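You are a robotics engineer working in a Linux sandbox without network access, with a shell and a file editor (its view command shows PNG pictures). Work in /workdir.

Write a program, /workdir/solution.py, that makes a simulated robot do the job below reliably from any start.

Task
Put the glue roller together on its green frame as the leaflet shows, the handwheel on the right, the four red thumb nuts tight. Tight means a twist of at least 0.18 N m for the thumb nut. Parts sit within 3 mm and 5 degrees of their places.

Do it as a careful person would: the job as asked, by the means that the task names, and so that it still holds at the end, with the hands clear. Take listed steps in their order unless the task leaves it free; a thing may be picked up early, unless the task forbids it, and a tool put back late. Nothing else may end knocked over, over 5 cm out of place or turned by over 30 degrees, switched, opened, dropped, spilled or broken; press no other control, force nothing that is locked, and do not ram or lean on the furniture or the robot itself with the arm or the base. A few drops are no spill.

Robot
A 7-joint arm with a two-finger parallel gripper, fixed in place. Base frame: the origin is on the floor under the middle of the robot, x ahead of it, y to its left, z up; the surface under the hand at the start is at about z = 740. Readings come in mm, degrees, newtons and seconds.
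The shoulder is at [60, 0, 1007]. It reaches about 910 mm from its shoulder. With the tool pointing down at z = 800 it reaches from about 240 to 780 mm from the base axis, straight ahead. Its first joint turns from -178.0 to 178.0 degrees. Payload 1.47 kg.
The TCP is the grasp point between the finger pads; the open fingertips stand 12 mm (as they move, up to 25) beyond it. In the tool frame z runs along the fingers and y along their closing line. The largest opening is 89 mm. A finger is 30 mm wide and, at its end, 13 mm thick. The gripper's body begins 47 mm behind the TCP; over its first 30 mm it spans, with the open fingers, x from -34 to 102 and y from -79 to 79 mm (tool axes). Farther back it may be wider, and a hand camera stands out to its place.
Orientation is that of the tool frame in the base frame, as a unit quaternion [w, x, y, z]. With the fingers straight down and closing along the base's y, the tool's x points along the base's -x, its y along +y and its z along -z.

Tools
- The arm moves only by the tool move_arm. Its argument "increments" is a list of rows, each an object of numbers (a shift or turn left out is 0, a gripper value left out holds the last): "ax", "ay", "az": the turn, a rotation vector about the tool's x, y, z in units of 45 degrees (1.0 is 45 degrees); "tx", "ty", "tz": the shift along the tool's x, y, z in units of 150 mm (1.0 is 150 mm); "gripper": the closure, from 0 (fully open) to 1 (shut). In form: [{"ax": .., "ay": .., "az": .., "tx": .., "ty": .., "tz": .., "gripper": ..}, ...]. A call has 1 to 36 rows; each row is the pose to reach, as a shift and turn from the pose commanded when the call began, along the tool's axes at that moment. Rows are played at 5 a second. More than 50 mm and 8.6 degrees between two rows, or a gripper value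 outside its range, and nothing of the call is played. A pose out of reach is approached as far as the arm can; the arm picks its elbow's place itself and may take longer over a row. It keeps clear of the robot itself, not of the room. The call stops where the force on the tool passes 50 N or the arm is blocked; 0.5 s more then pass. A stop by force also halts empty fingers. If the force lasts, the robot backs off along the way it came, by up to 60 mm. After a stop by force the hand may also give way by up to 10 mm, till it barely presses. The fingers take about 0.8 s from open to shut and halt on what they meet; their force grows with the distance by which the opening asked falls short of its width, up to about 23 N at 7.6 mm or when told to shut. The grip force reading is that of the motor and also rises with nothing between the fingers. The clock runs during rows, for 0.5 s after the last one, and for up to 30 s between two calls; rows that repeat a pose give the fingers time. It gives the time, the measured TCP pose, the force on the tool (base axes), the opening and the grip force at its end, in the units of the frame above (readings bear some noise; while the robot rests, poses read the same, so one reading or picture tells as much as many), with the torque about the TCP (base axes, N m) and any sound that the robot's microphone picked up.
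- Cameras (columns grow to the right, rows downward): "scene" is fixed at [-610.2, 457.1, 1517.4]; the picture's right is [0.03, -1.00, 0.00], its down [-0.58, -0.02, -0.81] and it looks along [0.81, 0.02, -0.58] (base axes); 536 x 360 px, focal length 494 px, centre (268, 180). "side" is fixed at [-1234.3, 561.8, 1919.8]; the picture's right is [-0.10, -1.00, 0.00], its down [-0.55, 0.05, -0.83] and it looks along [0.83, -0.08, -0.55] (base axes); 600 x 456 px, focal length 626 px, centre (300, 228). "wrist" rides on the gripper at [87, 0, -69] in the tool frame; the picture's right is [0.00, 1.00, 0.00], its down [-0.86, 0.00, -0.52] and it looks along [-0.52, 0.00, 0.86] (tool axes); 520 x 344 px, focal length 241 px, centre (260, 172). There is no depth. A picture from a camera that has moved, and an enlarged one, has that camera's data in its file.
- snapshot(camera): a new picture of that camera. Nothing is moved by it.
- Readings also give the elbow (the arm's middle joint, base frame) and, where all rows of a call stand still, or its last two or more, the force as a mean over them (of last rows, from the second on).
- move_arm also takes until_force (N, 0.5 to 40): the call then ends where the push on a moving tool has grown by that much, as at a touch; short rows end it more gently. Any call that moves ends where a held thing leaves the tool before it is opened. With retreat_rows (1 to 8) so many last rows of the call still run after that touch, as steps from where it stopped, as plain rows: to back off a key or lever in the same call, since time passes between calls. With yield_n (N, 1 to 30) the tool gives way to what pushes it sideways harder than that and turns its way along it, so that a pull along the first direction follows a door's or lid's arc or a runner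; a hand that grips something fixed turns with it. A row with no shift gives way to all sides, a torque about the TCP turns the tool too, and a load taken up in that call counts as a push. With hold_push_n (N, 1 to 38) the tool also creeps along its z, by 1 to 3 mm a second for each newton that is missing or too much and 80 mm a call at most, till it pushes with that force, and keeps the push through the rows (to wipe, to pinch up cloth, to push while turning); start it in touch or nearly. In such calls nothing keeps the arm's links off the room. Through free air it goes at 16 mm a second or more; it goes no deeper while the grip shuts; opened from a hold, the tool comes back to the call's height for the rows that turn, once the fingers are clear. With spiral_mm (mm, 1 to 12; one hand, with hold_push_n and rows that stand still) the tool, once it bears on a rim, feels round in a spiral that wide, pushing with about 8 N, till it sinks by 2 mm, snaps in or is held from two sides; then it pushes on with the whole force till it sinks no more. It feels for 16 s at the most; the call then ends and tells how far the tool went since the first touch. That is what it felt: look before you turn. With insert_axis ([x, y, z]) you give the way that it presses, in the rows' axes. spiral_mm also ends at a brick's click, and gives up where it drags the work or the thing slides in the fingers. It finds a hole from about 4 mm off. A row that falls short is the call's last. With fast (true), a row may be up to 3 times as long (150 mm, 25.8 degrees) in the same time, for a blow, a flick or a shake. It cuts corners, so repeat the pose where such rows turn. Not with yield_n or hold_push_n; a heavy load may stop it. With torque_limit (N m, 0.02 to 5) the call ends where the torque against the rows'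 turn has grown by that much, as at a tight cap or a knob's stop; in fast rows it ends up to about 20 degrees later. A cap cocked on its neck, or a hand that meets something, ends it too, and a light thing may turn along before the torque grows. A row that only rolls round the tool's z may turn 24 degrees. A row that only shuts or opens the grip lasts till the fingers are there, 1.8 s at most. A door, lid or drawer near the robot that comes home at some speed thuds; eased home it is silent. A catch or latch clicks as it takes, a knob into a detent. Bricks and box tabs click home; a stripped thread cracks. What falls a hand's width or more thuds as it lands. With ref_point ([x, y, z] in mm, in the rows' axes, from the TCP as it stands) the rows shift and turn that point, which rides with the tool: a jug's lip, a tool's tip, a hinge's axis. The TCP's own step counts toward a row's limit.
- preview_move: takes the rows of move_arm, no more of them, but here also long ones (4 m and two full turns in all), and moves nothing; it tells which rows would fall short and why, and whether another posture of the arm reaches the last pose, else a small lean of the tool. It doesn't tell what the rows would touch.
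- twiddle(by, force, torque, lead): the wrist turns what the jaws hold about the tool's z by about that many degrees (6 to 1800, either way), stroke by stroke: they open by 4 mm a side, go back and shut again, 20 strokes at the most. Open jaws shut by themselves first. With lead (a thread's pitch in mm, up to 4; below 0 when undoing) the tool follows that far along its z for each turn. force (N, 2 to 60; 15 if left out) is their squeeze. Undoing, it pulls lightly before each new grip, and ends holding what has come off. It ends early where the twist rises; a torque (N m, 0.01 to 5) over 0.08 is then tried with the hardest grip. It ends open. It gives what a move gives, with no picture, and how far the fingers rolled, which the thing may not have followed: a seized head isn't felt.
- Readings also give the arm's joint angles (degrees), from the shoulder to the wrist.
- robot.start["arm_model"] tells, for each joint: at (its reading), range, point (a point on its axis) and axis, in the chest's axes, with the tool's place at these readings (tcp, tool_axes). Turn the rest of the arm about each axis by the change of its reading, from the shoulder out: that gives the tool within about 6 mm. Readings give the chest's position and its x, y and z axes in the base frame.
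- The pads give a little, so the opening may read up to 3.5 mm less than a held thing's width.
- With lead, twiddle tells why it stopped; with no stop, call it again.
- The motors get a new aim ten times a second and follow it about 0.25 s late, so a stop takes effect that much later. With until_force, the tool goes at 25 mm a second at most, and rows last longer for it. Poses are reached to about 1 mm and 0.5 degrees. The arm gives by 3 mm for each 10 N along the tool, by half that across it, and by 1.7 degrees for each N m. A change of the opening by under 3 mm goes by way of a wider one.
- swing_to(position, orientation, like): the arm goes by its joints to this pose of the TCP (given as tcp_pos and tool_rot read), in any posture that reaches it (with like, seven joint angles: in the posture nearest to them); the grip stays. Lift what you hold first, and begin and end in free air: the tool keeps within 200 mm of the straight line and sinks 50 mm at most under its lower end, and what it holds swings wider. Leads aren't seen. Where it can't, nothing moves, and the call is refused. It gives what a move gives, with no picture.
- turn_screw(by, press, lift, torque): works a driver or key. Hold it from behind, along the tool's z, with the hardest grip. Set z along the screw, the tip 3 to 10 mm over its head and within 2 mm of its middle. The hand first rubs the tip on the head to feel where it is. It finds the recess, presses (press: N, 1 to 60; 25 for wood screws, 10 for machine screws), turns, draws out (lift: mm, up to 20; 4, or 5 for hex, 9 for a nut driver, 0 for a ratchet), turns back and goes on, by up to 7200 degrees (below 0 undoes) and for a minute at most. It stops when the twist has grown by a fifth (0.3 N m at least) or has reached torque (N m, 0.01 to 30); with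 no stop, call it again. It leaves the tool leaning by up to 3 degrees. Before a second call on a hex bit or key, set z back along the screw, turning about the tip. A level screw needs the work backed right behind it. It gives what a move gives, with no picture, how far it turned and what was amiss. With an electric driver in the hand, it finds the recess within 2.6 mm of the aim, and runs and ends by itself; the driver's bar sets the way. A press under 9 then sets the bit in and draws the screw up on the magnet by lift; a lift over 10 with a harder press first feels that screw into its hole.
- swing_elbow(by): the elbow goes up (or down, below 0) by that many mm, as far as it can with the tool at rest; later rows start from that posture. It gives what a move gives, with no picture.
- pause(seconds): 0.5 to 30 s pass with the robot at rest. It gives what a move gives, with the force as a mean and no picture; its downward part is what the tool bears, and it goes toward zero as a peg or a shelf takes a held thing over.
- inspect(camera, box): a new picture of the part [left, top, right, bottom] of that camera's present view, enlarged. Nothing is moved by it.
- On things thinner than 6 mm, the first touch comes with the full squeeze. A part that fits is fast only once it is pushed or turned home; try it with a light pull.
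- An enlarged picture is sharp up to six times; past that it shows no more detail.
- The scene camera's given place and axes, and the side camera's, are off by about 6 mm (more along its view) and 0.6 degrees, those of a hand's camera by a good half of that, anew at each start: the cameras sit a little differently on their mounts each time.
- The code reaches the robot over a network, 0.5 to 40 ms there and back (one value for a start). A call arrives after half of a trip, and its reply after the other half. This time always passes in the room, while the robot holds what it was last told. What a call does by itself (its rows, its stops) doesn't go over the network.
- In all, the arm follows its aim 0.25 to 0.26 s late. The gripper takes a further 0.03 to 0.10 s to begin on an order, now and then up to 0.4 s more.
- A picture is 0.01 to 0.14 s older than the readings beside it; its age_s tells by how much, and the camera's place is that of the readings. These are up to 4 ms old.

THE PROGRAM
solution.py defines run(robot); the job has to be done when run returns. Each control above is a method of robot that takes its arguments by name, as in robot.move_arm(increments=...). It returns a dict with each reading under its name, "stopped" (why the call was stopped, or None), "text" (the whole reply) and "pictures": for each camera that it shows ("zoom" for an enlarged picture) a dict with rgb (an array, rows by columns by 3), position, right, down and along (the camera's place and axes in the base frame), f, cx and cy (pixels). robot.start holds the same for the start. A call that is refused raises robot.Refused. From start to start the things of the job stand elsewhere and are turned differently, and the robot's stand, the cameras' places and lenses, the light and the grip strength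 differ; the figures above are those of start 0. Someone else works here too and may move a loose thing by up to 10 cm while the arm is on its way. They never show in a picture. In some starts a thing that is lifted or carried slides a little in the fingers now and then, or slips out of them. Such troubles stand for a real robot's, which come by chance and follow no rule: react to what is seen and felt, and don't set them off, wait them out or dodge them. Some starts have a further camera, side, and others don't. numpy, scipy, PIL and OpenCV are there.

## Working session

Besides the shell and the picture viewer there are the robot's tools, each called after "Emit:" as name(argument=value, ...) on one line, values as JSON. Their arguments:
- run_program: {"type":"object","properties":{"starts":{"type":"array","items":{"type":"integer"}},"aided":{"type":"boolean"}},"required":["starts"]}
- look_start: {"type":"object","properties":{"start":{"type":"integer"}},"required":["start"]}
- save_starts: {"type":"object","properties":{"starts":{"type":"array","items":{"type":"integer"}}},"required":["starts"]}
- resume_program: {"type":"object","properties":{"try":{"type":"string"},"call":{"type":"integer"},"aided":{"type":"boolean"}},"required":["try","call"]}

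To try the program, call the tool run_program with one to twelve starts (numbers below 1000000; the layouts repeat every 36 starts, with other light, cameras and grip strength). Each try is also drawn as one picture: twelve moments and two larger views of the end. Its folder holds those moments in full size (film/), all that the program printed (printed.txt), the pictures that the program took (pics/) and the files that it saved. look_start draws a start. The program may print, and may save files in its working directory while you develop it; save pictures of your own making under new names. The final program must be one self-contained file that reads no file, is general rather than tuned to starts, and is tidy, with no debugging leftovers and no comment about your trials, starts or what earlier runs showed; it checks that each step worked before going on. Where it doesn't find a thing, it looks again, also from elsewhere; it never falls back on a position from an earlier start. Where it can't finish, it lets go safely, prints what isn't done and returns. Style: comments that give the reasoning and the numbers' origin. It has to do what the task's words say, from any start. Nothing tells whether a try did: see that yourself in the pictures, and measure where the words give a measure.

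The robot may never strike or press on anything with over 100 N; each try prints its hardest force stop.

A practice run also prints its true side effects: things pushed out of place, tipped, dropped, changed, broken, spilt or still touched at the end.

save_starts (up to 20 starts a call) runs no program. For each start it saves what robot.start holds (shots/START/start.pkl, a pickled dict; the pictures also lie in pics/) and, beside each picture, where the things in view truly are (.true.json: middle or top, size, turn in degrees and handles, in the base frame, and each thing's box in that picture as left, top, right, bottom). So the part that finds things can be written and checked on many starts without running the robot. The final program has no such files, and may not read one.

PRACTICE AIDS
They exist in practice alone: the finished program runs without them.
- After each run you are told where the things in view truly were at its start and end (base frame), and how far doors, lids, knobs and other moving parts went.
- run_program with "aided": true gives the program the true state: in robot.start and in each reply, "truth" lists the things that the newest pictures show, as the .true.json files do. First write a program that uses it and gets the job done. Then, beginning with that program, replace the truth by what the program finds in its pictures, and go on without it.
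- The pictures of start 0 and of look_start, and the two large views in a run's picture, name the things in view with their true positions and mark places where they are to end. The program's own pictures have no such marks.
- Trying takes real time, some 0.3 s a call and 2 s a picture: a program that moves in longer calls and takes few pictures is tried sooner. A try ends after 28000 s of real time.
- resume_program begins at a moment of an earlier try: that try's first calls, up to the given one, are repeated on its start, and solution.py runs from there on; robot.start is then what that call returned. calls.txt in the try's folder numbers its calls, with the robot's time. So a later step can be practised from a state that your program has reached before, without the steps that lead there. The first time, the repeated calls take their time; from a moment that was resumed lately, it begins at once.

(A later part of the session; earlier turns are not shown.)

```bash
cd /workdir && ls && wc -l src/*.py && cat build.sh && cat src/10_geometry.py src/20_models.py
```

```text
__pycache__
build.sh
dev
pics
runs
shots
solution.py
src
start0
   191 src/10_geometry.py
   196 src/20_models.py
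   315 src/30_vision.py
   182 src/40_arm.py
   371 src/50_world.py
   128 src/60_hand.py
   394 src/65_survey.py
   246 src/70_skills.py
   133 src/80_job.py
  2156 total
#!/bin/bash
# usage: build.sh [dev files...]  -> solution.py
cd /workdir; cat src/*.py "$@" > solution.py; python3 -m py_compile solution.py
import itertools
import re
from collections import Counter, namedtuple
from functools import cached_property, lru_cache, reduce

import cv2
import numpy as np
from numpy.linalg import inv, norm
from scipy.ndimage import binary_opening, gaussian_filter, gaussian_filter1d, maximum_filter, median_filter
from scipy.spatial.transform import Rotation


class Failure(Exception):
    """The job can't go on; the text says what was seen or felt."""


class Trouble(Failure):
    """Something did not work out, but another try may."""


class Lost(Trouble):
    """These things are not where they were believed to be."""

    def __init__(self, things, text):
        super().__init__(text)
        self.things = things


# ---------------------------------------------------------------- geometry
# Poses are 4 x 4 matrices; lengths are in mm and angles in degrees.

UP = np.array([0, 0, 1.])


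def pose(shift=(0, 0, 0), turn=(0, 0, 0)):
    T = np.eye(4)
    T[:3, :3] = Rotation.from_rotvec(turn, degrees=True).as_matrix()
    T[:3, 3] = shift
    return T


def spin(axis, angle):
    return pose(turn=np.eye(3)[axis] * angle)


def raised(T, dz):
    return pose((0, 0, dz)) @ T


def about(point, turn):
    return pose(point) @ turn @ pose(-np.asarray(point))


def turn_of(T):
    return Rotation.from_matrix(T[:3, :3]).as_rotvec(degrees=True)


def place(T, points):
    return np.asarray(points, float) @ T[:3, :3].T + T[:3, 3]


def wrap(angle):
    return (angle + 180) % 360 - 180


def bearing(v):
    return np.degrees(np.arctan2(v[1], v[0]))


def some(rows, n):
    """At most n of the rows, evenly spread."""
    return rows[::len(rows) // n + 1]


def ring(centre, radius, n):
    a = np.arange(n) * 2 * np.pi / n
    return np.c_[np.cos(a), np.sin(a)] * radius + centre


class Prism:
    """A convex outline drawn out along one axis. The lengthwise edges of a
    round one show only where they form its silhouette."""

    def __init__(self, outline, span, axis=2, round_=False):
        outline, n = np.array(outline, float), len(outline)
        order = np.roll([0, 1, 2], axis + 1)
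        self.corners = np.vstack([np.c_[outline, np.full(n, z)] for z in sorted(span)])[:, order]
        e = np.roll(outline, -1, 0) - outline
        sides = np.c_[e[:, 1], -e[:, 0], np.zeros(n)] / norm(e, axis=1)[:, None]
        self.normals = np.vstack([sides, [[0, 0, -1], [0, 0, 1]]])[:, order]
        self.offsets = (self.corners @ self.normals.T).max(0)
        self.edges = []  # two corners, two faces, silhouette only
        for i in range(n):
            j = (i + 1) % n
            self.edges += [(i, j, i, n, False), (i + n, j + n, i, n + 1, False),
                           (j, j + n, i, j, round_)]


def spans(*sizes):
    """Each size is a (from, to) pair, or a half width about zero."""
    return np.array([sorted(s) if np.ndim(s) else (-s, s) for s in sizes], float)


def box(x, y, z):
    (x0, x1), (y0, y1), span = spans(x, y, z)
    return Prism([(x0, y0), (x1, y0), (x1, y1), (x0, y1)], span)


def rod(centre, radius, span, axis=2, sides=None):
    return Prism(ring(centre, radius, sides or (32 if radius > 10 else 16)), span, axis, True)


class Shape:
    """Convex solids joined into one body, with points along its edges to
    match pictures and points all over it to keep clear of. A rounded one
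    shows no upright edges."""

    def __init__(self, solids, holes=(), step=2.0, rounded=False):
        self.solids = solids
        self.normals = np.vstack([s.normals for s in solids])
        self.offsets = np.concatenate([s.offsets for s in solids])
        self.first = np.cumsum([0] + [len(s.offsets) for s in solids[:-1]])
        corners = np.vstack([s.corners for s in solids])
        self.low, self.high = corners.min(0), corners.max(0)
        self.middle = (self.low + self.high) / 2
        self.corners = np.array(list(itertools.product(*zip(self.low, self.high))))
        rows = []
        for s in solids:
            for i, j, f, g, round_ in s.edges:
                a, e = s.corners[i], s.corners[j] - s.corners[i]
                n = max(1, int(norm(e) / step))
                rows += [[*(a + e * (k + .5) / n), *(e / norm(e)), *s.normals[f], *s.normals[g], round_]
                         for k in range(n)]
        rows = np.array(rows)
        P, n1, n2 = rows[:, :3], rows[:, 6:9], rows[:, 9:12]
        # Where solids meet flush, their edges are none of the body's. Of the
        # three quadrants round an edge, none (ridge) or two (groove) are filled.
        filled = sum(self.contains(P + .05 * d).astype(int) for d in (n1 - 1.5 * n2, n2 - 1.5 * n1, n1 + n2))
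        square = np.abs((n1 * n2).sum(1)) < .2
        groove = square & (filled == 2)
        keep = groove | np.where(square, filled == 0, ~self.contains(P + .05 * (n1 + n2)))
        keep &= np.abs(rows[:, 5]) * rounded < .5
        rims = [[x + r * c, y + r * s, z, -s, c, 0, 0, 0, up, 0, 0, up, False]
                for x, y, z, r, up in holes for c, s in ring((0, 0), 1, 20)]
        rows = np.vstack([rows[keep], np.reshape(rims, (-1, 13))])
        self.points, self.tangents = rows[:, :3], rows[:, 3:6]
        self.n1, self.n2, self.round = rows[:, 6:9], rows[:, 9:12], rows[:, 12] > 0
        self.outward = (self.n1 + self.n2) / (1 + (self.n1 * self.n2).sum(1, keepdims=True))
        self.groove = np.r_[groove[keep], np.zeros(len(rims), bool)]
        self.skin = self._skin(max(3.0, step))

    def _skin(self, step):
        """Points on the faces, one to a cell of the given size."""
        found = [self.points]
        for s in self.solids:
            low, high = s.corners.min(0), s.corners.max(0)
            axes = [np.linspace(a, b, int((b - a) / step) + 2) for a, b in zip(low, high)]
            grid = np.stack(np.meshgrid(*axes), -1).reshape(-1, 3)
            depth = (grid @ s.normals.T - s.offsets).max(1)
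            found.append(grid[(depth < .01) & (depth > -step / 2)])
        found = np.vstack(found)
        return found[np.unique(np.round(found / step), axis=0, return_index=True)[1]]

    def distance(self, points):
        """About how far each point is outside the body; below 0 inside."""
        return np.maximum.reduceat(points @ self.normals.T - self.offsets, self.first, axis=1).min(1)

    def contains(self, points):
        return self.distance(points) < 0

    def first_hit(self, eye, rays):
        """How far each ray goes from eye till it meets the body; a million if it misses."""
        slope = rays @ self.normals.T
        slope[np.abs(slope) < 1e-9] = 1e-9
        t = (self.offsets - .02 - self.normals @ eye) / slope
        enter = np.maximum.reduceat(np.where(slope < 0, t, 0), self.first, axis=1)
        leave = np.minimum.reduceat(np.where(slope > 0, t, 1e6), self.first, axis=1)
        return np.where(enter < leave, enter, 1e6).min(1)

    def hides(self, eye, points):
        """Which points lie behind the body, seen from eye."""
        length = norm(points - eye, axis=1)
        return self.first_hit(eye, (points - eye) / length[:, None]) < length - .4

    def edges_seen(self, eye, most):
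        """Up to `most` of the edge points that show from eye."""
        f1, f2 = [(n * (eye - self.points)).sum(1) > 0 for n in (self.n1, self.n2)]
        i = some(np.flatnonzero(np.where(self.round, f1 != f2, f1 | f2 | self.groove)), most)
        return i[~self.hides(eye, self.points[i])]


# ---------------------------------------------------------------- the things
# Sizes were measured in close-up pictures. A standing thing's origin is the
# middle of its underside; a roller's is the middle of its barrel. The frame's
# x runs to the right as seen from its label, its y to the back.

SIDES = (-1, 1)


def frame_shape():
    solids = [box(108, (-112, 56), (0, 12))]
    for a in SIDES:
        solids += [box((79 * a, 91 * a), 47, (12, 29)),                          # sill
                   rod((42 * a, -80), 8, (12, 64)), rod((42 * a, -80), 9, (64, 66)),
                   rod((42 * a, -80), 3.8, (66, 71.5)),                          # column, cap and pin
                   box((69 * a, 74 * a), 12, (12, 17)),                          # trough's end stop
                   box((72 * a, 79 * a), (21, 25.2), (41, 67)),                  # wiper's slot
                   box((72 * a, 79 * a), (31.8, 36), (41, 67))]
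        for b in SIDES:
            solids += [box((79.1 * a, 90.9 * a), (12.5 * b, 47 * b), (29, 144)),  # post
                       rod((85 * a, 33 * b), 3, (144, 169)),                     # stud
                       box((37 * a, 53 * a), (30 * b, 34.6 * b), (12, 17))]      # trough's side stop
    return Shape(solids, step=3)


def block_shape(height, notch_below, notch_above):
    """H in plan, to slide between two posts; a notch takes a roller's shaft."""
    low, high = 5.5 * notch_below, height - 5.5 * notch_above
    solids = [box(6.5, 11.9, (low, high))]
    for a in SIDES:
        solids.append(box((6.5 * a, 9.8 * a), 16.9, (low, high)))
        for span in [(0, low)] * notch_below + [(high, height)] * notch_above:
            solids.append(box(6.5, (6.5 * a, 11.9 * a), span))
            solids += [box((6.5 * b, 9.8 * b), (6.5 * a, 16.9 * a), span) for b in SIDES]
    return Shape(solids, step=1.5)


def roller_shape(wheel):
    solids = [rod((0, 0), 22, (-55.5, 55.5), 0), rod((0, 0), 5, (-101, 112 if wheel else 101), 0)]
    solids += [rod((0, 0), 8, (63.2 * a, 73.1 * a), 0) for a in SIDES]
    return Shape(solids + [rod((0, 0), 25.6, (111.7, 125), 0)] * wheel, step=2.5)


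def trough_shape():
    walls = [s for a in SIDES for s in (box(67.7, (26.9 * a, 28.7 * a), (2, 28)),
                                        box((65.9 * a, 67.7 * a), 26.9, (2, 28)))]
    return Shape([box(67.7, 28.7, (0, 2))] + walls, step=2.5, rounded=True)


def drilled(solids, spots, radius, thickness):
    holes = [(x, y, z, radius, up) for x, y in spots for z, up in ((0, -1), (thickness, 1))]
    return Shape(solids, holes)


def rest_shape(x, y, rail_x, rail_y, rail_top):
    rails = [box(rail_x, (rail_y[0] * a, rail_y[1] * a), (7.7, rail_top)) for a in SIDES]
    return Shape([box(x, y, (0, 7.7))] + rails, step=3)


def cradle_shape():
    forks = [box((80 * a, 90 * a), 14, (7.7, 33)) for a in SIDES]
    forks += [box((80 * a, 90 * a), (6 * b, 14 * b), (33, 41)) for a in SIDES for b in SIDES]
    return Shape([box(100, 26, (0, 7.7))] + forks, step=3)


class Kind:
    """What is known of one sort of thing.
    handles: pairs of faces to grip, each as (pose, width, half length, heights);
        the fingers close along that pose's y
    period: the turn about its z after which it looks the same
    two_way: it is the same upside down
    rest: the height of its origin above the bench as it is laid out
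    balance: the x of its centre of mass"""

    def __init__(self, name, count, colour, shape, handles=(), period=180, two_way=False, rest=0, balance=0):
        self.name, self.count, self.colour, self.shape, self.handles = name, count, colour, shape, handles
        self.period, self.rest, self.rolls = period, rest, handles is BARREL
        self.centre = np.array([balance, 0, shape.middle[2]])
        self.radius = norm((shape.high - shape.low)[:2]) / 2
        self.symmetries = [spin(2, a) for a in range(0, 360, period)]
        if two_way:
            self.symmetries += [S @ about(shape.middle, spin(0, 180)) for S in self.symmetries]

    @cached_property
    def sides(self):
        """The thing's poses as it lies on the bench with each of its sides down."""
        flat = spin(2, 15 * (self.period == 30))  # a nut lies on a flat, not on a corner
        turns = ((0, 0, 0), (180, 0, 0), (90, 0, 0), (-90, 0, 0), (0, 90, 0), (0, -90, 0))[:1 if self.rolls else 6]
        found = []
        for R in (pose(turn=turn) @ flat @ S for turn in turns for S in self.symmetries):
            if all(norm(R[2, :3] - T[2, :3]) > .3 for T in found):
                x, y, _ = place(R, self.shape.middle)
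                found.append(pose((-x, -y, -self.lowest(R))) @ R)
        return found

    def lowest(self, T):
        return place(T, self.shape.skin)[:, 2].min()

    def rolled_upright(self, T):
        """A roller is the same at any turn about its axis; its z is kept up."""
        return T @ spin(0, np.degrees(np.arctan2(-T[2, 1], T[2, 2])) * self.rolls)

    def squared(self, T):
        """The pose turned by the least to lie flat on a side, with its lowest point kept."""
        up = T[:3, :3] @ max((side[2, :3] for side in self.sides), key=lambda up: up @ T[2, :3])
        flat = about(place(T, self.shape.middle), pose(turn=Rotation.align_vectors(UP, up)[0].as_rotvec(degrees=True))) @ T
        return raised(flat, self.lowest(T) - self.lowest(flat))

    def turns(self, T):
        """How many quarter turns, each about a line that the fingers can close
        along, it takes to set the thing upright from T."""
        up = T[2, :3]
        if self.rolls or any(S[2, 2] * up[2] > .7 for S in self.symmetries):
            return 0
        level = any(abs(H[2, 1]) < .1 and abs(H[:3, 1] @ up) < .7 for H, *_ in self.handles)
        return 1 if level and abs(up[2]) <= .7 else 2


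def block_kind(name, colour, height, notch_below, notch_above):
    heights = (2 * notch_below, height - 2 * notch_above)
    return Kind(name, 2, colour, block_shape(height, notch_below, notch_above),
                [(ALONG_X, 20, 17, heights), (ALONG_Y, 34, 10, (0, height)),
                 (raised(ALONG_Z, height / 2), height, 10, (-17, 17))],
                two_way=notch_below and notch_above)


ALONG_X, ALONG_Y, ALONG_Z = spin(2, 90), np.eye(4), spin(0, 90)
BARREL = [(ALONG_Y, 44, 55.5, (0, 0))]
FRAME = Kind("frame", 1, "green", frame_shape(), period=360)
BRASS = block_kind("brass bearing block", "brass", 20, False, True)
SPACER = block_kind("white spacer block", "metal", 74, True, True)
BLACK = block_kind("black bearing block", "black", 22, True, False)
TROUGH = Kind("glue trough", 1, "metal", trough_shape(),
              [(ALONG_Y, 58, 68, (0, 28)), (raised(ALONG_Z, 14), 28, 64, (-28, 28))]
              + [(pose((0, 28 * a, 0)), 2, 64, (4, 28)) for a in SIDES])
STEEL = Kind("steel glue roller", 1, "steel", roller_shape(True), BARREL, period=360, rest=38, balance=12)
RUBBER = Kind("rubber roller", 1, "black", roller_shape(False), BARREL, rest=38)
FEED = Kind("feed table", 1, "metal", drilled(
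    [box(65.6, 26.9, (0, 6))] + [box((54.5 * a, 65.6 * a), 26.9, (6, 20)) for a in SIDES],
    [(-42, 0), (42, 0)], 4.7, 6),
    [(ALONG_Y, 54, 66, (0, 6)), (raised(ALONG_Z, 3), 6, 50, (-27, 27))]
    + [(pose((60 * a, 0, 0)) @ ALONG_X, 11, 27, (8, 20)) for a in SIDES], rest=12)
WIPER = Kind("orange wiper bar", 1, "orange", Shape([box(78, 2.8, (0, 34))]),
             [(ALONG_Y, 6, 78, (0, 34)), (raised(ALONG_Z, 17), 34, 78, (-3, 3))], two_way=True, rest=8)
BRIDGE = Kind("bridge bar", 2, "metal", drilled([box(9.9, 46.9, (0, 9))], [(0, -33), (0, 33)], 4.05, 9),
              [(ALONG_X, 20, 47, (0, 9)), (raised(ALONG_X @ ALONG_Z, 4.5), 9, 47, (-10, 10))], two_way=True, rest=16.7)
NUT = Kind("thumb nut", 4, "red",
           Shape([rod((0, 0), 13.55, (5, 17), sides=12), rod((0, 0), 6, (0, 5))],
                 [(0, 0, 17, 3.35, 1), (0, 0, 0, 3.35, -1)], step=1.5),
           [(spin(2, a), 26.2, 3.5, (5, 17)) for a in range(15, 180, 30)]
           + [(raised(ALONG_Z, 8.5), 17, 4, (-4, 4))], period=30)
PARTS = [BRASS, TROUGH, STEEL, FEED, WIPER, SPACER, RUBBER, BLACK, BRIDGE, NUT]
CRADLE = Kind("roller cradle", 2, "wood", cradle_shape())
FEED_REST = Kind("feed table's rest", 1, "wood", rest_shape(40, 70, 30, (21, 29), 16.5))
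REST_UNDER = {STEEL: CRADLE, RUBBER: CRADLE,
              WIPER: Kind("wiper bar's stand", 1, "wood", rest_shape(70, 18, 50, (3, 10), 15)),
              BRIDGE: Kind("bridge bars' rest", 1, "wood", rest_shape(50, 52, 42, (16, 24), 16.7))}

# ---------------------------------------------------------------- the hand

OPENING = 88.8
CAMERA = pose((87, 0, -69)) @ spin(1, -31.2) @ spin(2, 90)  # in the tool frame
FOCAL = 241


def tip_depth(gap):
    """How far the fingertips stand beyond the TCP: they swing on 51 mm links."""
    return np.sqrt(51 ** 2 - (gap / 2 - 9) ** 2) - 25.7


def finger_boxes(gap, play=0):
    """The room that the fingers take as they open from gap by play a side."""
    tip, inner, outer = max(tip_depth(gap), tip_depth(gap + 2 * play)), gap / 2, gap / 2 + play
    return [b for a in SIDES for b in (
        spans(15.5, (inner * a, (outer + 8.5) * a), (tip - 41, tip)),            # pad and its plate
        spans(7.5, (inner * a, (outer + 15) * a), (tip - 45, tip - 8)),          # backing
        spans(14, (min(inner + 5, 22) * a, (outer + 20) * a), (-50, tip - 41)),  # link
        spans(10, (inner * a, (outer + 36) * a), (-60, tip - 46)))]              # heel


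BODY_BOXES = [spans(25.5, 51, (-75, -46.5)), spans(29, 53, (-100, -72)), spans(40, 55, (-260, -100)),
              spans(7, 87, (-92, -43)),                                          # outer knuckles
              spans((72, 111), 19, (-102, -62)), spans((25, 85), 8, (-135, -92)),  # camera, its arm
              spans((-56, -28), 22, (-130, -80))]                                # cable box


@lru_cache(None)
def hand_boxes(gap, play=0):
    return np.array(finger_boxes(gap, play) + BODY_BOXES)


@lru_cache(16)
def fingers_shape(gap):
    """The fingers as the wrist camera sees them, with a millimetre to spare."""
    return Shape([box(*(b + [-1, 1])) for b in finger_boxes(gap)], step=20)
```

```bash
cd /workdir && cat src/30_vision.py src/40_arm.py
```

```text
# ---------------------------------------------------------------- pictures

BENCH_RGB = np.array([100., 124., 157.])  # the bench's blue when grey things look grey
DIRECTIONS = 8                            # of edges, over half a turn


def ramp(x, zero, one):
    return np.clip((x - zero) / (one - zero), 0, 1)


def colour_share(rgb, colour):
    """0 to 1: how well balanced colours fit a paint. Ratios of the channels
    hold in shade and glare; brightness only parts black from metal."""
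    r, g, b = np.moveaxis(np.log(rgb + 6), -1, 0)
    warm, yellow, light = r - g, g - b, rgb.mean(-1)
    grey = ramp(warm + yellow, -.3, -.2) * ramp(warm + yellow, .42, .3) * ramp(warm - yellow, -.2, -.12)
    return {
        "bench": lambda: (ramp(warm + yellow, -.2, -.3) * ramp(warm + yellow, -.9, -.75)
                          * ramp(yellow, -.08, -.14) * ramp(light, 25, 40)),
        "green": lambda: ramp(warm, -.06, -.12) * ramp(yellow, -.14, -.07),
        "red": lambda: ramp(warm - yellow, .3, .5),
        "orange": lambda: ramp(warm, .25, .4) * ramp(yellow, .13, .25),
        "brass": lambda: ramp(yellow, .25, .45) * ramp(yellow - 1.6 * warm, 0, .15),
        "wood": lambda: ramp(yellow, .15, .25) * ramp(warm, .08, .15) * ramp(warm, .6, .5),
        "metal": lambda: grey * ramp(light, 45, 70),
        "steel": lambda: grey * ramp(light, 20, 40),
        "black": lambda: np.maximum(grey * ramp(light, 125, 95), ramp(light, 70, 58) * ramp(yellow, .25, .1)),
    }[colour]()


class View:
    """One picture, with the camera's pose and colours balanced on the bench."""

    def __init__(self, picture, mount=np.eye(4), fingers=None, balance=None):
        u, _, vt = np.linalg.svd(np.c_[picture["right"], picture["down"], picture["along"]])
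        self.given = pose(picture["position"])
        self.given[:3, :3] = u @ vt
        self.T = self.given @ mount
        self.f = picture["f"]
        self.centre = np.array([picture["cx"], picture["cy"]]) - .5
        self.fingers = [fingers] if fingers else []
        rgb = picture["rgb"].astype(np.float32)
        self.size = np.array(rgb.shape[1::-1])
        self.balance = self._balance(rgb, balance)
        self.rgb = (rgb * self.balance).astype(np.float32)
        self.maps = {}

    @staticmethod
    def _balance(rgb, known):
        pixels = rgb[::3, ::3].reshape(-1, 3)
        r, g, b = pixels.T
        blue = pixels[(b > 1.15 * r) & (b > 1.06 * g) & (b < 1.9 * r) & (g > 1.03 * r) & (b > 50)]
        if len(blue) < .04 * len(pixels):
            return np.ones(3) if known is None else known
        return BENCH_RGB / np.median(blue, axis=0)

    @property
    def eye(self):
        return self.T[:3, 3]

    def project(self, points):
        q = (points - self.eye) @ self.T[:3, :3]
        return q[..., :2] / np.maximum(q[..., 2:], 1) * self.f + self.centre

    def rays(self, uv):
        uv = (np.asarray(uv, float) - self.centre) / self.f
        rays = np.concatenate([uv, np.ones_like(uv[..., :1])], -1) @ self.T[:3, :3].T
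        return rays / norm(rays, axis=-1, keepdims=True)

    def on_level(self, uv, z):
        """Where the rays through these pixels meet the height z."""
        rays = self.rays(uv)
        return self.eye + rays * (z - self.eye[2]) / np.minimum(rays[..., 2:], -.15)

    def pixel(self, point):
        """The size of a pixel at that point, in mm."""
        return (point - self.eye) @ self.T[:3, 2] / self.f

    def shows(self, points, others=()):
        uv = self.project(points)
        clear = ((uv > 3) & (uv < self.size - 4)).all(1)
        for shape, T in self.fingers + list(others):
            if clear.any() and self._may_hide(shape, T, points[clear]):
                back = inv(T)
                clear[clear] = ~shape.hides(place(back, self.eye), place(back, points[clear]))
        return clear

    def _may_hide(self, shape, T, points):
        a, b = self.project(place(T, shape.corners)), self.project(points)
        return (a.min(0) < b.max(0)).all() and (b.min(0) < a.max(0)).all()

    def sample(self, uv):
        uv = np.asarray(uv, np.float32)
        return cv2.remap(self.rgb, uv[..., 0], uv[..., 1], cv2.INTER_LINEAR, borderMode=cv2.BORDER_REPLICATE)

    def match_edges(self, shape, T, reach, others, most):
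        """For the shape's visible edge points: the point's number, the edge's
        normal in the picture, the offset along it to the likeliest edge, its
        contrast, and whether the edge is sure to show (on the outline, or
        round a face that is turned up)."""
        eye = place(inv(T), self.eye)
        i = shape.edges_seen(eye, most)
        points = place(T, shape.points[i])
        uv = self.project(points)
        tangent = self.project(points + shape.tangents[i] @ T[:3, :3].T) - uv
        length = norm(tangent, axis=1)
        keep = self.shows(points, others) & (length * self.pixel(T[:3, 3]) > .25)  # not seen end on
        if keep.sum() < 8:
            return None
        i, uv, tangent = i[keep], uv[keep], tangent[keep] / length[keep, None]
        normal = tangent[:, ::-1] * [1, -1]
        steps = np.arange(-int(2 * reach) - 5, int(2 * reach) + 6) / 2
        line = uv[:, None] + steps[:, None] * normal[:, None]
        profile = sum(self.sample(line + k * tangent[:, None]) for k in (-1.5, 0, 1.5)) / 3
        slope = 2 * norm(gaussian_filter1d(profile, 1.4, axis=1, order=1, mode="nearest"), axis=2)
        left, mid, right, steps = slope[:, :-2], slope[:, 1:-1], slope[:, 2:], steps[1:-1]
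        peak = (mid >= left) & (mid > right) & (np.abs(steps) <= reach)
        best = np.arange(len(uv)), np.argmax(peak * mid / (mid + 8) * np.exp(-(steps / reach) ** 2), axis=1)
        a, b, c = left[best], mid[best], right[best]
        offset = steps[best[1]] + np.clip((a - c) / np.minimum(a - 2 * b + c, -1e-6), -1, 1) / 4
        f1, f2 = [(n[i] * (eye - shape.points[i])).sum(1) > 0 for n in (shape.n1, shape.n2)]
        upper = np.maximum(shape.n1[i] @ T[2, :3], shape.n2[i] @ T[2, :3]) > .7
        return i, normal, offset, b * peak[best], (f1 != f2) | upper & ~shape.groove[i]

    def silhouettes(self, bodies):
        mask = np.zeros(self.size[::-1], np.uint8)
        for shape, T in bodies:
            for solid in shape.solids:
                corners = self.project(place(T, solid.corners)).round().astype(np.int32)
                cv2.fillConvexPoly(mask, cv2.convexHull(corners), 1)
        return mask

    def level_map(self, z, cell):
        """The picture laid flat on the height z: the first cell's place, each
        cell's pixel, its colour, whether it shows, and edge strength by direction."""
        if (z, cell) not in self.maps:
            corners = self.on_level(np.array([[0, 0], [0, 1], [1, 0], [1, 1]]) * self.size, z)[:, :2]
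            low = np.maximum(corners.min(0), self.eye[:2] - 600)
            high = np.minimum(corners.max(0), self.eye[:2] + 600)
            x, y = np.meshgrid(*[np.arange(a, b, cell) for a, b in zip(low, high)])
            uv = self.project(np.dstack([x, y, np.full_like(x, z)])).astype(np.float32)
            valid = cv2.remap(1 - self.silhouettes(self.fingers), uv, None, cv2.INTER_NEAREST) > 0
            rgb = cv2.GaussianBlur(self.sample(uv), (0, 0), .7)
            gx, gy = [cv2.Sobel(rgb, -1, *d, scale=1 / 8) for d in ((1, 0), (0, 1))]
            across = [np.sqrt((gx * np.float32(c) + gy * np.float32(s)) ** 2 @ np.ones(3, np.float32))
                      for c, s in ring((0, 0), 1, 2 * DIRECTIONS)[:DIRECTIONS]]
            edges = []
            for k in range(DIRECTIONS):  # an edge changes across its direction, not along it
                e = np.maximum(across[k - DIRECTIONS // 2] - 1.5 * across[k], 0) * valid
                edges.append(cv2.GaussianBlur(e / (e + 5), (0, 0), .8).astype(np.float16))
            self.maps[z, cell] = low, uv, rgb, valid, np.array(edges)
        return self.maps[z, cell]


# ---------------------------------------------------------------- fitting models

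BLOOM = .4  # mm by which an outline may look stouter or slimmer than it is
# How far a pose may be from its first guess: mm along and degrees about x, y, z.
STANDING = (20, 20, .05, .05, .05, 20)
TUMBLED = (20, 20, 15, 12, 12, 20)


def remount(views, mount):
    for view in views:
        view.T = view.given @ mount


def fit(shape, T, views, reaches, spread=STANDING, others=(), axes=np.eye(3), mount=None):
    """Moves a shape until its edges lie on those in the pictures, searching
    less far (mm) each round. With a mount, the camera's seat on the hand is
    fitted too and returned as well. Glare and rounded corners make a thing
    look a little stouter or slimmer; lest that be taken for a change of
    distance, it is an unknown of its own, the first."""
    spread = np.r_[BLOOM, spread, [] if mount is None else [3, 3, 3, .4, .4, .4]]
    scale = np.r_[1, np.resize([1, 1, 1, *[np.pi / 180] * 3], len(spread) - 1)]
    total = np.zeros(len(spread))
    for reach in reaches:
        middle = place(T, shape.middle)
        slopes, misses, weights, widths = [], [], [], []
        for view in views:
            pixels = np.clip(reach / max(view.pixel(middle), .01), 2, 30)
            found = view.match_edges(shape, T, pixels, others, 450)
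            if found is None:
                continue
            i, normal, offset, contrast, _ = found
            points = place(T, shape.points[i])
            q = (points - view.eye) @ view.T[:3, :3]
            g = np.c_[normal, -(normal * q[:, :2]).sum(1) / q[:, 2]] * view.f / q[:, 2:]
            h = g @ view.T[:3, :3].T
            stouter = (h @ T[:3, :3] * shape.outward[i]).sum(1)
            slope = np.c_[stouter, h @ axes, np.cross(points - middle, h) @ axes, -g, -np.cross(q, g)]
            slopes.append(slope[:, :len(spread)] * scale)
            misses.append(offset)
            # Neighbouring points err alike: a picture counts as about 100 good ones.
            weights.append(contrast / (contrast + 6) * (contrast > 1) * min(1, 100 / len(q)))
            widths.append(np.full(len(q), pixels / 3))
        if not slopes:
            break
        J, miss, weight, width = map(np.concatenate, (slopes, misses, weights, widths))
        step = np.zeros(len(spread))
        for _ in range(6):
            w = weight / (1 + ((miss - J @ step) / width) ** 2) ** 2 / np.maximum(width, 1)
            step = np.linalg.solve(J.T @ (J * w[:, None]) + np.diag(spread ** -2.),
                                   J.T @ (w * miss) - total / spread ** 2)
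        total[1:] += step[1:]
        T = about(middle, pose(axes @ step[1:4], axes @ step[4:7])) @ T
        if mount is not None:
            mount = mount @ pose(step[7:10], step[10:])
            remount(views, mount)
    return T if mount is None else (T, mount)


def slack(view):
    """In pixels: the camera's aim is known to about 0.17 degrees."""
    return max(1., .003 * view.f)


def edges_found(shape, T, views, others=(), most=450):
    """For the edge points that are sure to show: how well each is found in
    its picture (0 to 1), and along which of the shape's axes its edge runs."""
    found, ways = [], []
    for view in views:
        if matches := view.match_edges(shape, T, 2.5 * slack(view), others, most):
            i, _, offset, contrast, sure = matches
            found += list((ramp(np.abs(offset) / slack(view), 1.5, .6) * ramp(contrast, 1, 3))[sure])
            ways += list(np.abs(shape.tangents[i[sure]]).argmax(1))
    return np.array(found), np.array(ways, int)


def evidence(shape, T, views, others=()):
    """Edge points found, less those missed. Of two poses that both fit well,
    this prefers the one that explains more of the pictures."""
    return np.sum(2 * edges_found(shape, T, views, others, 5000)[0] - 1)


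def outline_share(shape, T, views, others=()):
    """A bar's short ends count for more than their length, or it could slide along itself."""
    found, ways = edges_found(shape, T, views, others)
    return np.average(found, weights=np.bincount(ways)[ways] ** -.6) if len(found) else 0


def agreement(kind, T, views, others=()):
    """0 to 1: the share of a thing's outline found in the pictures, times the
    share of its surface that has its colour. None if too little of it shows."""
    shape, paint, shown = kind.shape, [], []
    skin = some(shape.skin, 200)
    for view in views:
        eye = place(inv(T), view.eye)
        front = skin[~shape.hides(eye, skin)]
        shown.append(view.shows(place(T, front), others).sum() / max(len(front), 1))
        # Colour is read well inside the outline, where nothing else is in front.
        inner = cv2.findNonZero(cv2.erode(view.silhouettes([(shape, T)]), np.ones((int(2 * slack(view) + 1) | 1,) * 2)))
        if inner is not None:
            uv = some(inner, 150).reshape(-1, 2)
            rays = view.rays(uv)
            depth = shape.first_hit(eye, rays @ T[:3, :3])
            col, row = uv[view.shows(view.eye + rays * depth[:, None], others)].T
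            paint += list(colour_share(view.rgb[row, col], kind.colour))
    if not paint or max(shown) < .2:
        return None
    # Bright paints are dark on their shaded sides, but black is dark all over.
    return outline_share(shape, T, views, others) * ramp(np.mean(paint), *((.4, .8) if kind.colour == "black" else (.1, .55)))


def guesses(kind, view, level, allowed, known, most=4):
    """Likely poses of a thing that stands as it is laid out, at any allowed place and
    heading in one picture from above. `known` masks the pixels of things already found."""
    shape, rest, above = kind.shape, pose((0, 0, kind.rest)), np.array([0, 1, 5000.])
    points = place(rest, shape.points)
    radius = norm(points[:, :2], axis=1).max()
    cell = 1. if radius < 55 else 2.
    low, uv, rgb, valid, edges = view.level_map(level, cell)
    known = cv2.remap(known, uv, None, cv2.INTER_NEAREST) > 0
    # Parts lie on the wooden rests, so what they cover may well be wood.
    paint = np.where(known, np.float32(.5 * (kind.colour == "wood")), colour_share(rgb, kind.colour)) * valid

    i = shape.edges_seen(above, 10000)
    upward, tangent = np.maximum(shape.n1[i, 2], shape.n2[i, 2]) > .3, shape.tangents[i]
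    keep = np.flatnonzero((upward | shape.round[i]) & (np.abs(tangent[:, 2]) < .7))
    keep = keep[np.linspace(0, len(keep) - 1, 70).astype(int)]
    rim, rim_angle = points[i][keep], np.degrees(np.arctan2(tangent[keep, 1], tangent[keep, 0]))
    top = shape.skin[~shape.hides(above, shape.skin)]
    top = place(rest, top[np.linspace(0, len(top) - 1, 24).astype(int)]) * [.85, .85, 1]

    # Only places that have the thing's colour about them are tried.
    height = np.median(top[:, 2])
    eye_height = view.eye[2] - level
    row, col = 2 * np.argwhere(cv2.blur(paint, (11, 11))[::2, ::2] > .4).T
    spots = (low + np.c_[col, row] * cell - view.eye[:2]) * (1 - height / eye_height)
    spots = spots[allowed(spots + view.eye[:2])].astype(np.float32)

    def shown_at(spots, model):
        flat = (spots[:, None] + model[:, :2]) * (eye_height / (eye_height - model[:, 2:])) + view.eye[:2]
        col, row = np.moveaxis(np.round((flat - low) / cell).astype(int), -1, 0)
        return np.clip(row, 0, len(paint) - 1), np.clip(col, 0, paint.shape[1] - 1)

    found = []
    headings = int(np.radians(kind.period) * radius / (2.5 * cell)) + 1
    for heading in np.linspace(0, kind.period, headings, endpoint=False):
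        turn = spin(2, heading)
        share = paint[shown_at(spots, place(turn, top))].mean(1)
        near = np.flatnonzero(share > .4)
        direction = np.round((rim_angle + heading) * DIRECTIONS / 180).astype(int) % DIRECTIONS
        score = edges[(direction, *shown_at(spots[near], place(turn, rim)))].mean(1, dtype=np.float32)
        score *= ramp(share[near], 0, .7)
        found += [(score[k], heading, spots[near[k]] + view.eye[:2]) for k in np.argsort(-score)[:30]]
    best = []
    for score, heading, spot in sorted(found, key=lambda f: -f[0]):
        if score < .12 or len(best) == most:
            break
        if all(norm(spot - T[:2, 3]) > 15 for _, T in best):
            best.append((score, pose((*spot, level), (0, 0, heading)) @ rest))
    return best


# ---------------------------------------------------------------- the arm

DOWN = pose(turn=(0, 180, 0))  # tool pointing down, its camera looking along +x
TWIST_LIMIT = 150              # of the last joint's 175; the rest is for the elbow's own choice
LEAST_BEND = 26                # of the wrist, whose joint reads 11 less; nearly straight, it may flip over
FOREARM_ROOM = 80              # the wrist's housing reaches 71 mm from its middle
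ELBOW_ROOM = 160               # behind the shoulder: the robot's stand is that wide, a wall may be next


Posture = namedtuple("Posture", "stretch twist behind bend")


def dot(a, b):
    return (a * b).sum(-1, keepdims=True)


def across(v, axis):
    """The direction of what is left of v square to the axis."""
    v = v - dot(v, axis) * axis / dot(axis, axis)
    return v / np.sqrt(dot(v, v) + 1e-12)


def heading_and_lean(T):
    """Splits a tool pose into a turn about the vertical and a lean after it."""
    q = Rotation.from_matrix((T @ DOWN)[:3, :3]).as_quat()
    heading = np.degrees(2 * np.arctan2(q[2], q[3]))
    return heading, turn_of(spin(2, -heading) @ T @ DOWN)


def tool_pose(position, heading, lean=(0, 0, 0)):
    return pose(position, (0, 0, heading)) @ pose(turn=lean) @ DOWN


class Arm:
    """Moves the tool along straight lines and keeps track of its aim."""

    def __init__(self, robot):
        self.robot = robot
        self.closure = 0.0
        self.read(robot.start)
        self.aim, self.moves = self.at.copy(), 1
        model = robot.start["arm_model"]
        joints, tcp = np.array(model["point"]), np.array(model["tcp"])
        along = np.array(model["tool_axes"])[2]
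        self.shoulder = joints[1] + robot.start["chest position"]
        self.span = norm(joints[3] - joints[1]) + norm(joints[5] - joints[3])
        self.hand_length = (tcp - joints[5]) @ along
        self.wrist_offset = norm(np.cross(tcp - joints[5], along))

    def read(self, reply):
        self.reply = reply
        w, x, y, z = reply["tool_rot"]
        self.at = pose(reply["tcp_pos"], Rotation.from_quat([x, y, z, w]).as_rotvec(degrees=True))
        self.gap = reply["finger_gap"]
        self.force = np.array(reply.get("mean force", reply["contact_force"]))
        return reply

    def skeleton(self, T):
        """At a tool pose, or at each of many, with the elbow on top: where wrist
        and elbow are from the shoulder, and the way from the wrist to the tool's axis."""
        z = T[..., :3, 2]
        hand = T[..., :3, 3] - self.hand_length * z - self.shoulder
        out = across(hand, z)
        # The wrist's offset lies in the plane of forearm and tool axis, and
        # the forearm depends on it in turn: a few rounds settle both.
        for _ in range(4):
            wrist = hand - self.wrist_offset * out
            bend = np.sqrt(np.maximum(self.span ** 2 - dot(wrist, wrist), 0)) / 2
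            elbow = .46 * wrist + across(UP, wrist) * bend  # the upper arm is 46 % of the span
            out = across(wrist - elbow, z)
        return wrist, elbow, out

    def posture(self, T):
        """How far the arm is stretched there (1 is straight), the last joint's angle,
        how far the elbow stands out behind the shoulder, and the wrist's bend."""
        wrist, elbow, out = self.skeleton(T)
        twist = -np.degrees(np.arctan2(dot(out, T[..., :3, 1]), dot(out, T[..., :3, 0])))
        bend = np.degrees(np.arctan2(dot(wrist - elbow, out), dot(wrist - elbow, T[..., :3, 2])))
        return Posture(norm(wrist, axis=-1) / self.span, twist[..., 0], -dot(elbow, across(wrist, UP))[..., 0], bend[..., 0])

    def clears(self, T, space):
        """Whether the forearm is free at a tool pose; it comes low when the tool leans outward."""
        wrist, elbow, _ = self.skeleton(T)
        return space.distance_to_line(self.shoulder + wrist, self.shoulder + elbow) > FOREARM_ROOM

    def reaches(self, T, ease=0):
        """With ease 1, the limits are those for poses that are only passed through."""
        stretch, twist, behind, bend = self.posture(T)
        return ((.3 < stretch) & (stretch < .985 + .005 * ease) & (np.abs(twist) < TWIST_LIMIT + 12 * ease)
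                & (behind < ELBOW_ROOM + 10 * ease) & (bend > 10))

    def turns_freely(self, T):
        return self.reaches(T, ease=1) & (self.posture(T).bend > LEAST_BEND)

    def drawn_in(self, T, by):
        """The pose shifted level toward the shoulder."""
        return pose(by * across(self.shoulder - T[:3, 3], UP)) @ T

    def play(self, path, **options):
        """One move_arm call through these poses; returns why it stopped, if it did."""
        rows = []
        for T in path:
            step = inv(self.aim) @ T
            values = [*step[:3, 3] / 150, *turn_of(step) / 45, self.closure]
            rows.append(dict(zip(("tx", "ty", "tz", "ax", "ay", "az", "gripper"), map(float, values))))
        length = norm(path[-1][:3, 3] - self.aim[:3, 3])
        stopped = self.read(self.robot.move_arm(increments=rows, **options))["stopped"]
        miss = inv(path[-1]) @ self.at
        if stopped or norm(miss[:3, 3]) > 6 or norm(turn_of(miss)) > 2:
            self.lose_aim()
        elif length > 1 and norm(self.force) < 4:
            # Each move lands about half a millimetre from its aim, at random:
            # a running mean of the misses tells where the aim really is. After
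            # a long move, along axes known to 0.2 degrees, the reading tells more.
            self.moves += 1
            share = max(1 / self.moves, .15)
            self.aim = path[-1] @ pose(miss[:3, 3] * np.clip(length / 400, share, 1), turn_of(miss) * share)
        else:
            self.aim = path[-1]
        return stopped

    def lose_aim(self):
        self.aim, self.moves = self.at.copy(), 1

    def line(self, start, goal, stride, swing):
        """Poses on the way to the goal, turning the way round that the last joint allows."""
        (h0, lean0), (h1, lean1) = heading_and_lean(start), heading_and_lean(goal)
        shift, short = goal[:3, 3] - start[:3, 3], wrap(h1 - h0)

        def along(turn, n):
            return [tool_pose(start[:3, 3] + shift * s, h0 + turn * s, lean0 + (lean1 - lean0) * s)
                    for s in np.arange(1, n + 1) / n]

        def wraps(turn):
            return np.abs(np.diff(self.posture(np.array([start] + along(turn, 12))).twist)).max() > 180

        turn = next((t for t in (short, short - 360, short + 360) if not wraps(t)), short)
        return along(turn, int(max(norm(shift) / stride, (abs(turn) + norm(lean1 - lean0)) / swing)) + 1)

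    def move(self, goal, stride=40, swing=8, **options):
        """Goes to the goal in a line; returns why it stopped short, if it did."""
        for _ in range(30):
            path = self.line(self.aim, goal, stride, swing)
            # Under half a turn to a call keeps each row's rotation vector unambiguous.
            most = 20 if stride > 5 else 33
            stopped = self.play(path[:most] + [path[:most][-1]] * 3, **options)
            if stopped or len(path) <= most:
                return stopped
        return "no headway"

    def go(self, goal, **options):
        """A move through free air, which has to arrive."""
        for _ in range(3):
            stopped = self.move(goal, **options)
            # An arm that lags while its elbow shifts is told as blocked too, but by nothing.
            if stopped and not ("blocked;" in stopped and norm(self.force) < 8):
                raise Trouble(f"the arm was stopped: {stopped}")
            if norm(self.at[:3, 3] - goal[:3, 3]) < 3 and norm(turn_of(inv(goal) @ self.at)) < 1.5:
                return
            self.lose_aim()
        raise Trouble("the arm fell short of a pose")

    def elbow_aside(self):
        wrist = self.at[:3, 3] - self.hand_length * self.at[:3, 2] - self.shoulder
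        return abs(np.cross(UP, wrist) @ (self.reply["elbow"] - self.shoulder)) / norm(wrist[:2])

    def raise_elbow(self):
        """Left to itself the elbow drifts to the side, toward the room."""
        if self.elbow_aside() > 70:
            self.read(self.robot.swing_elbow(by=100))
            self.lose_aim()

    def fingers(self, gap):
        self.closure = float(np.clip(1 - gap / OPENING, 0, 1))
        self.play([self.aim] * 5)

    def twiddle(self, **options):
        stopped = self.read(self.robot.twiddle(**options))["stopped"]
        self.lose_aim()
        return stopped
```

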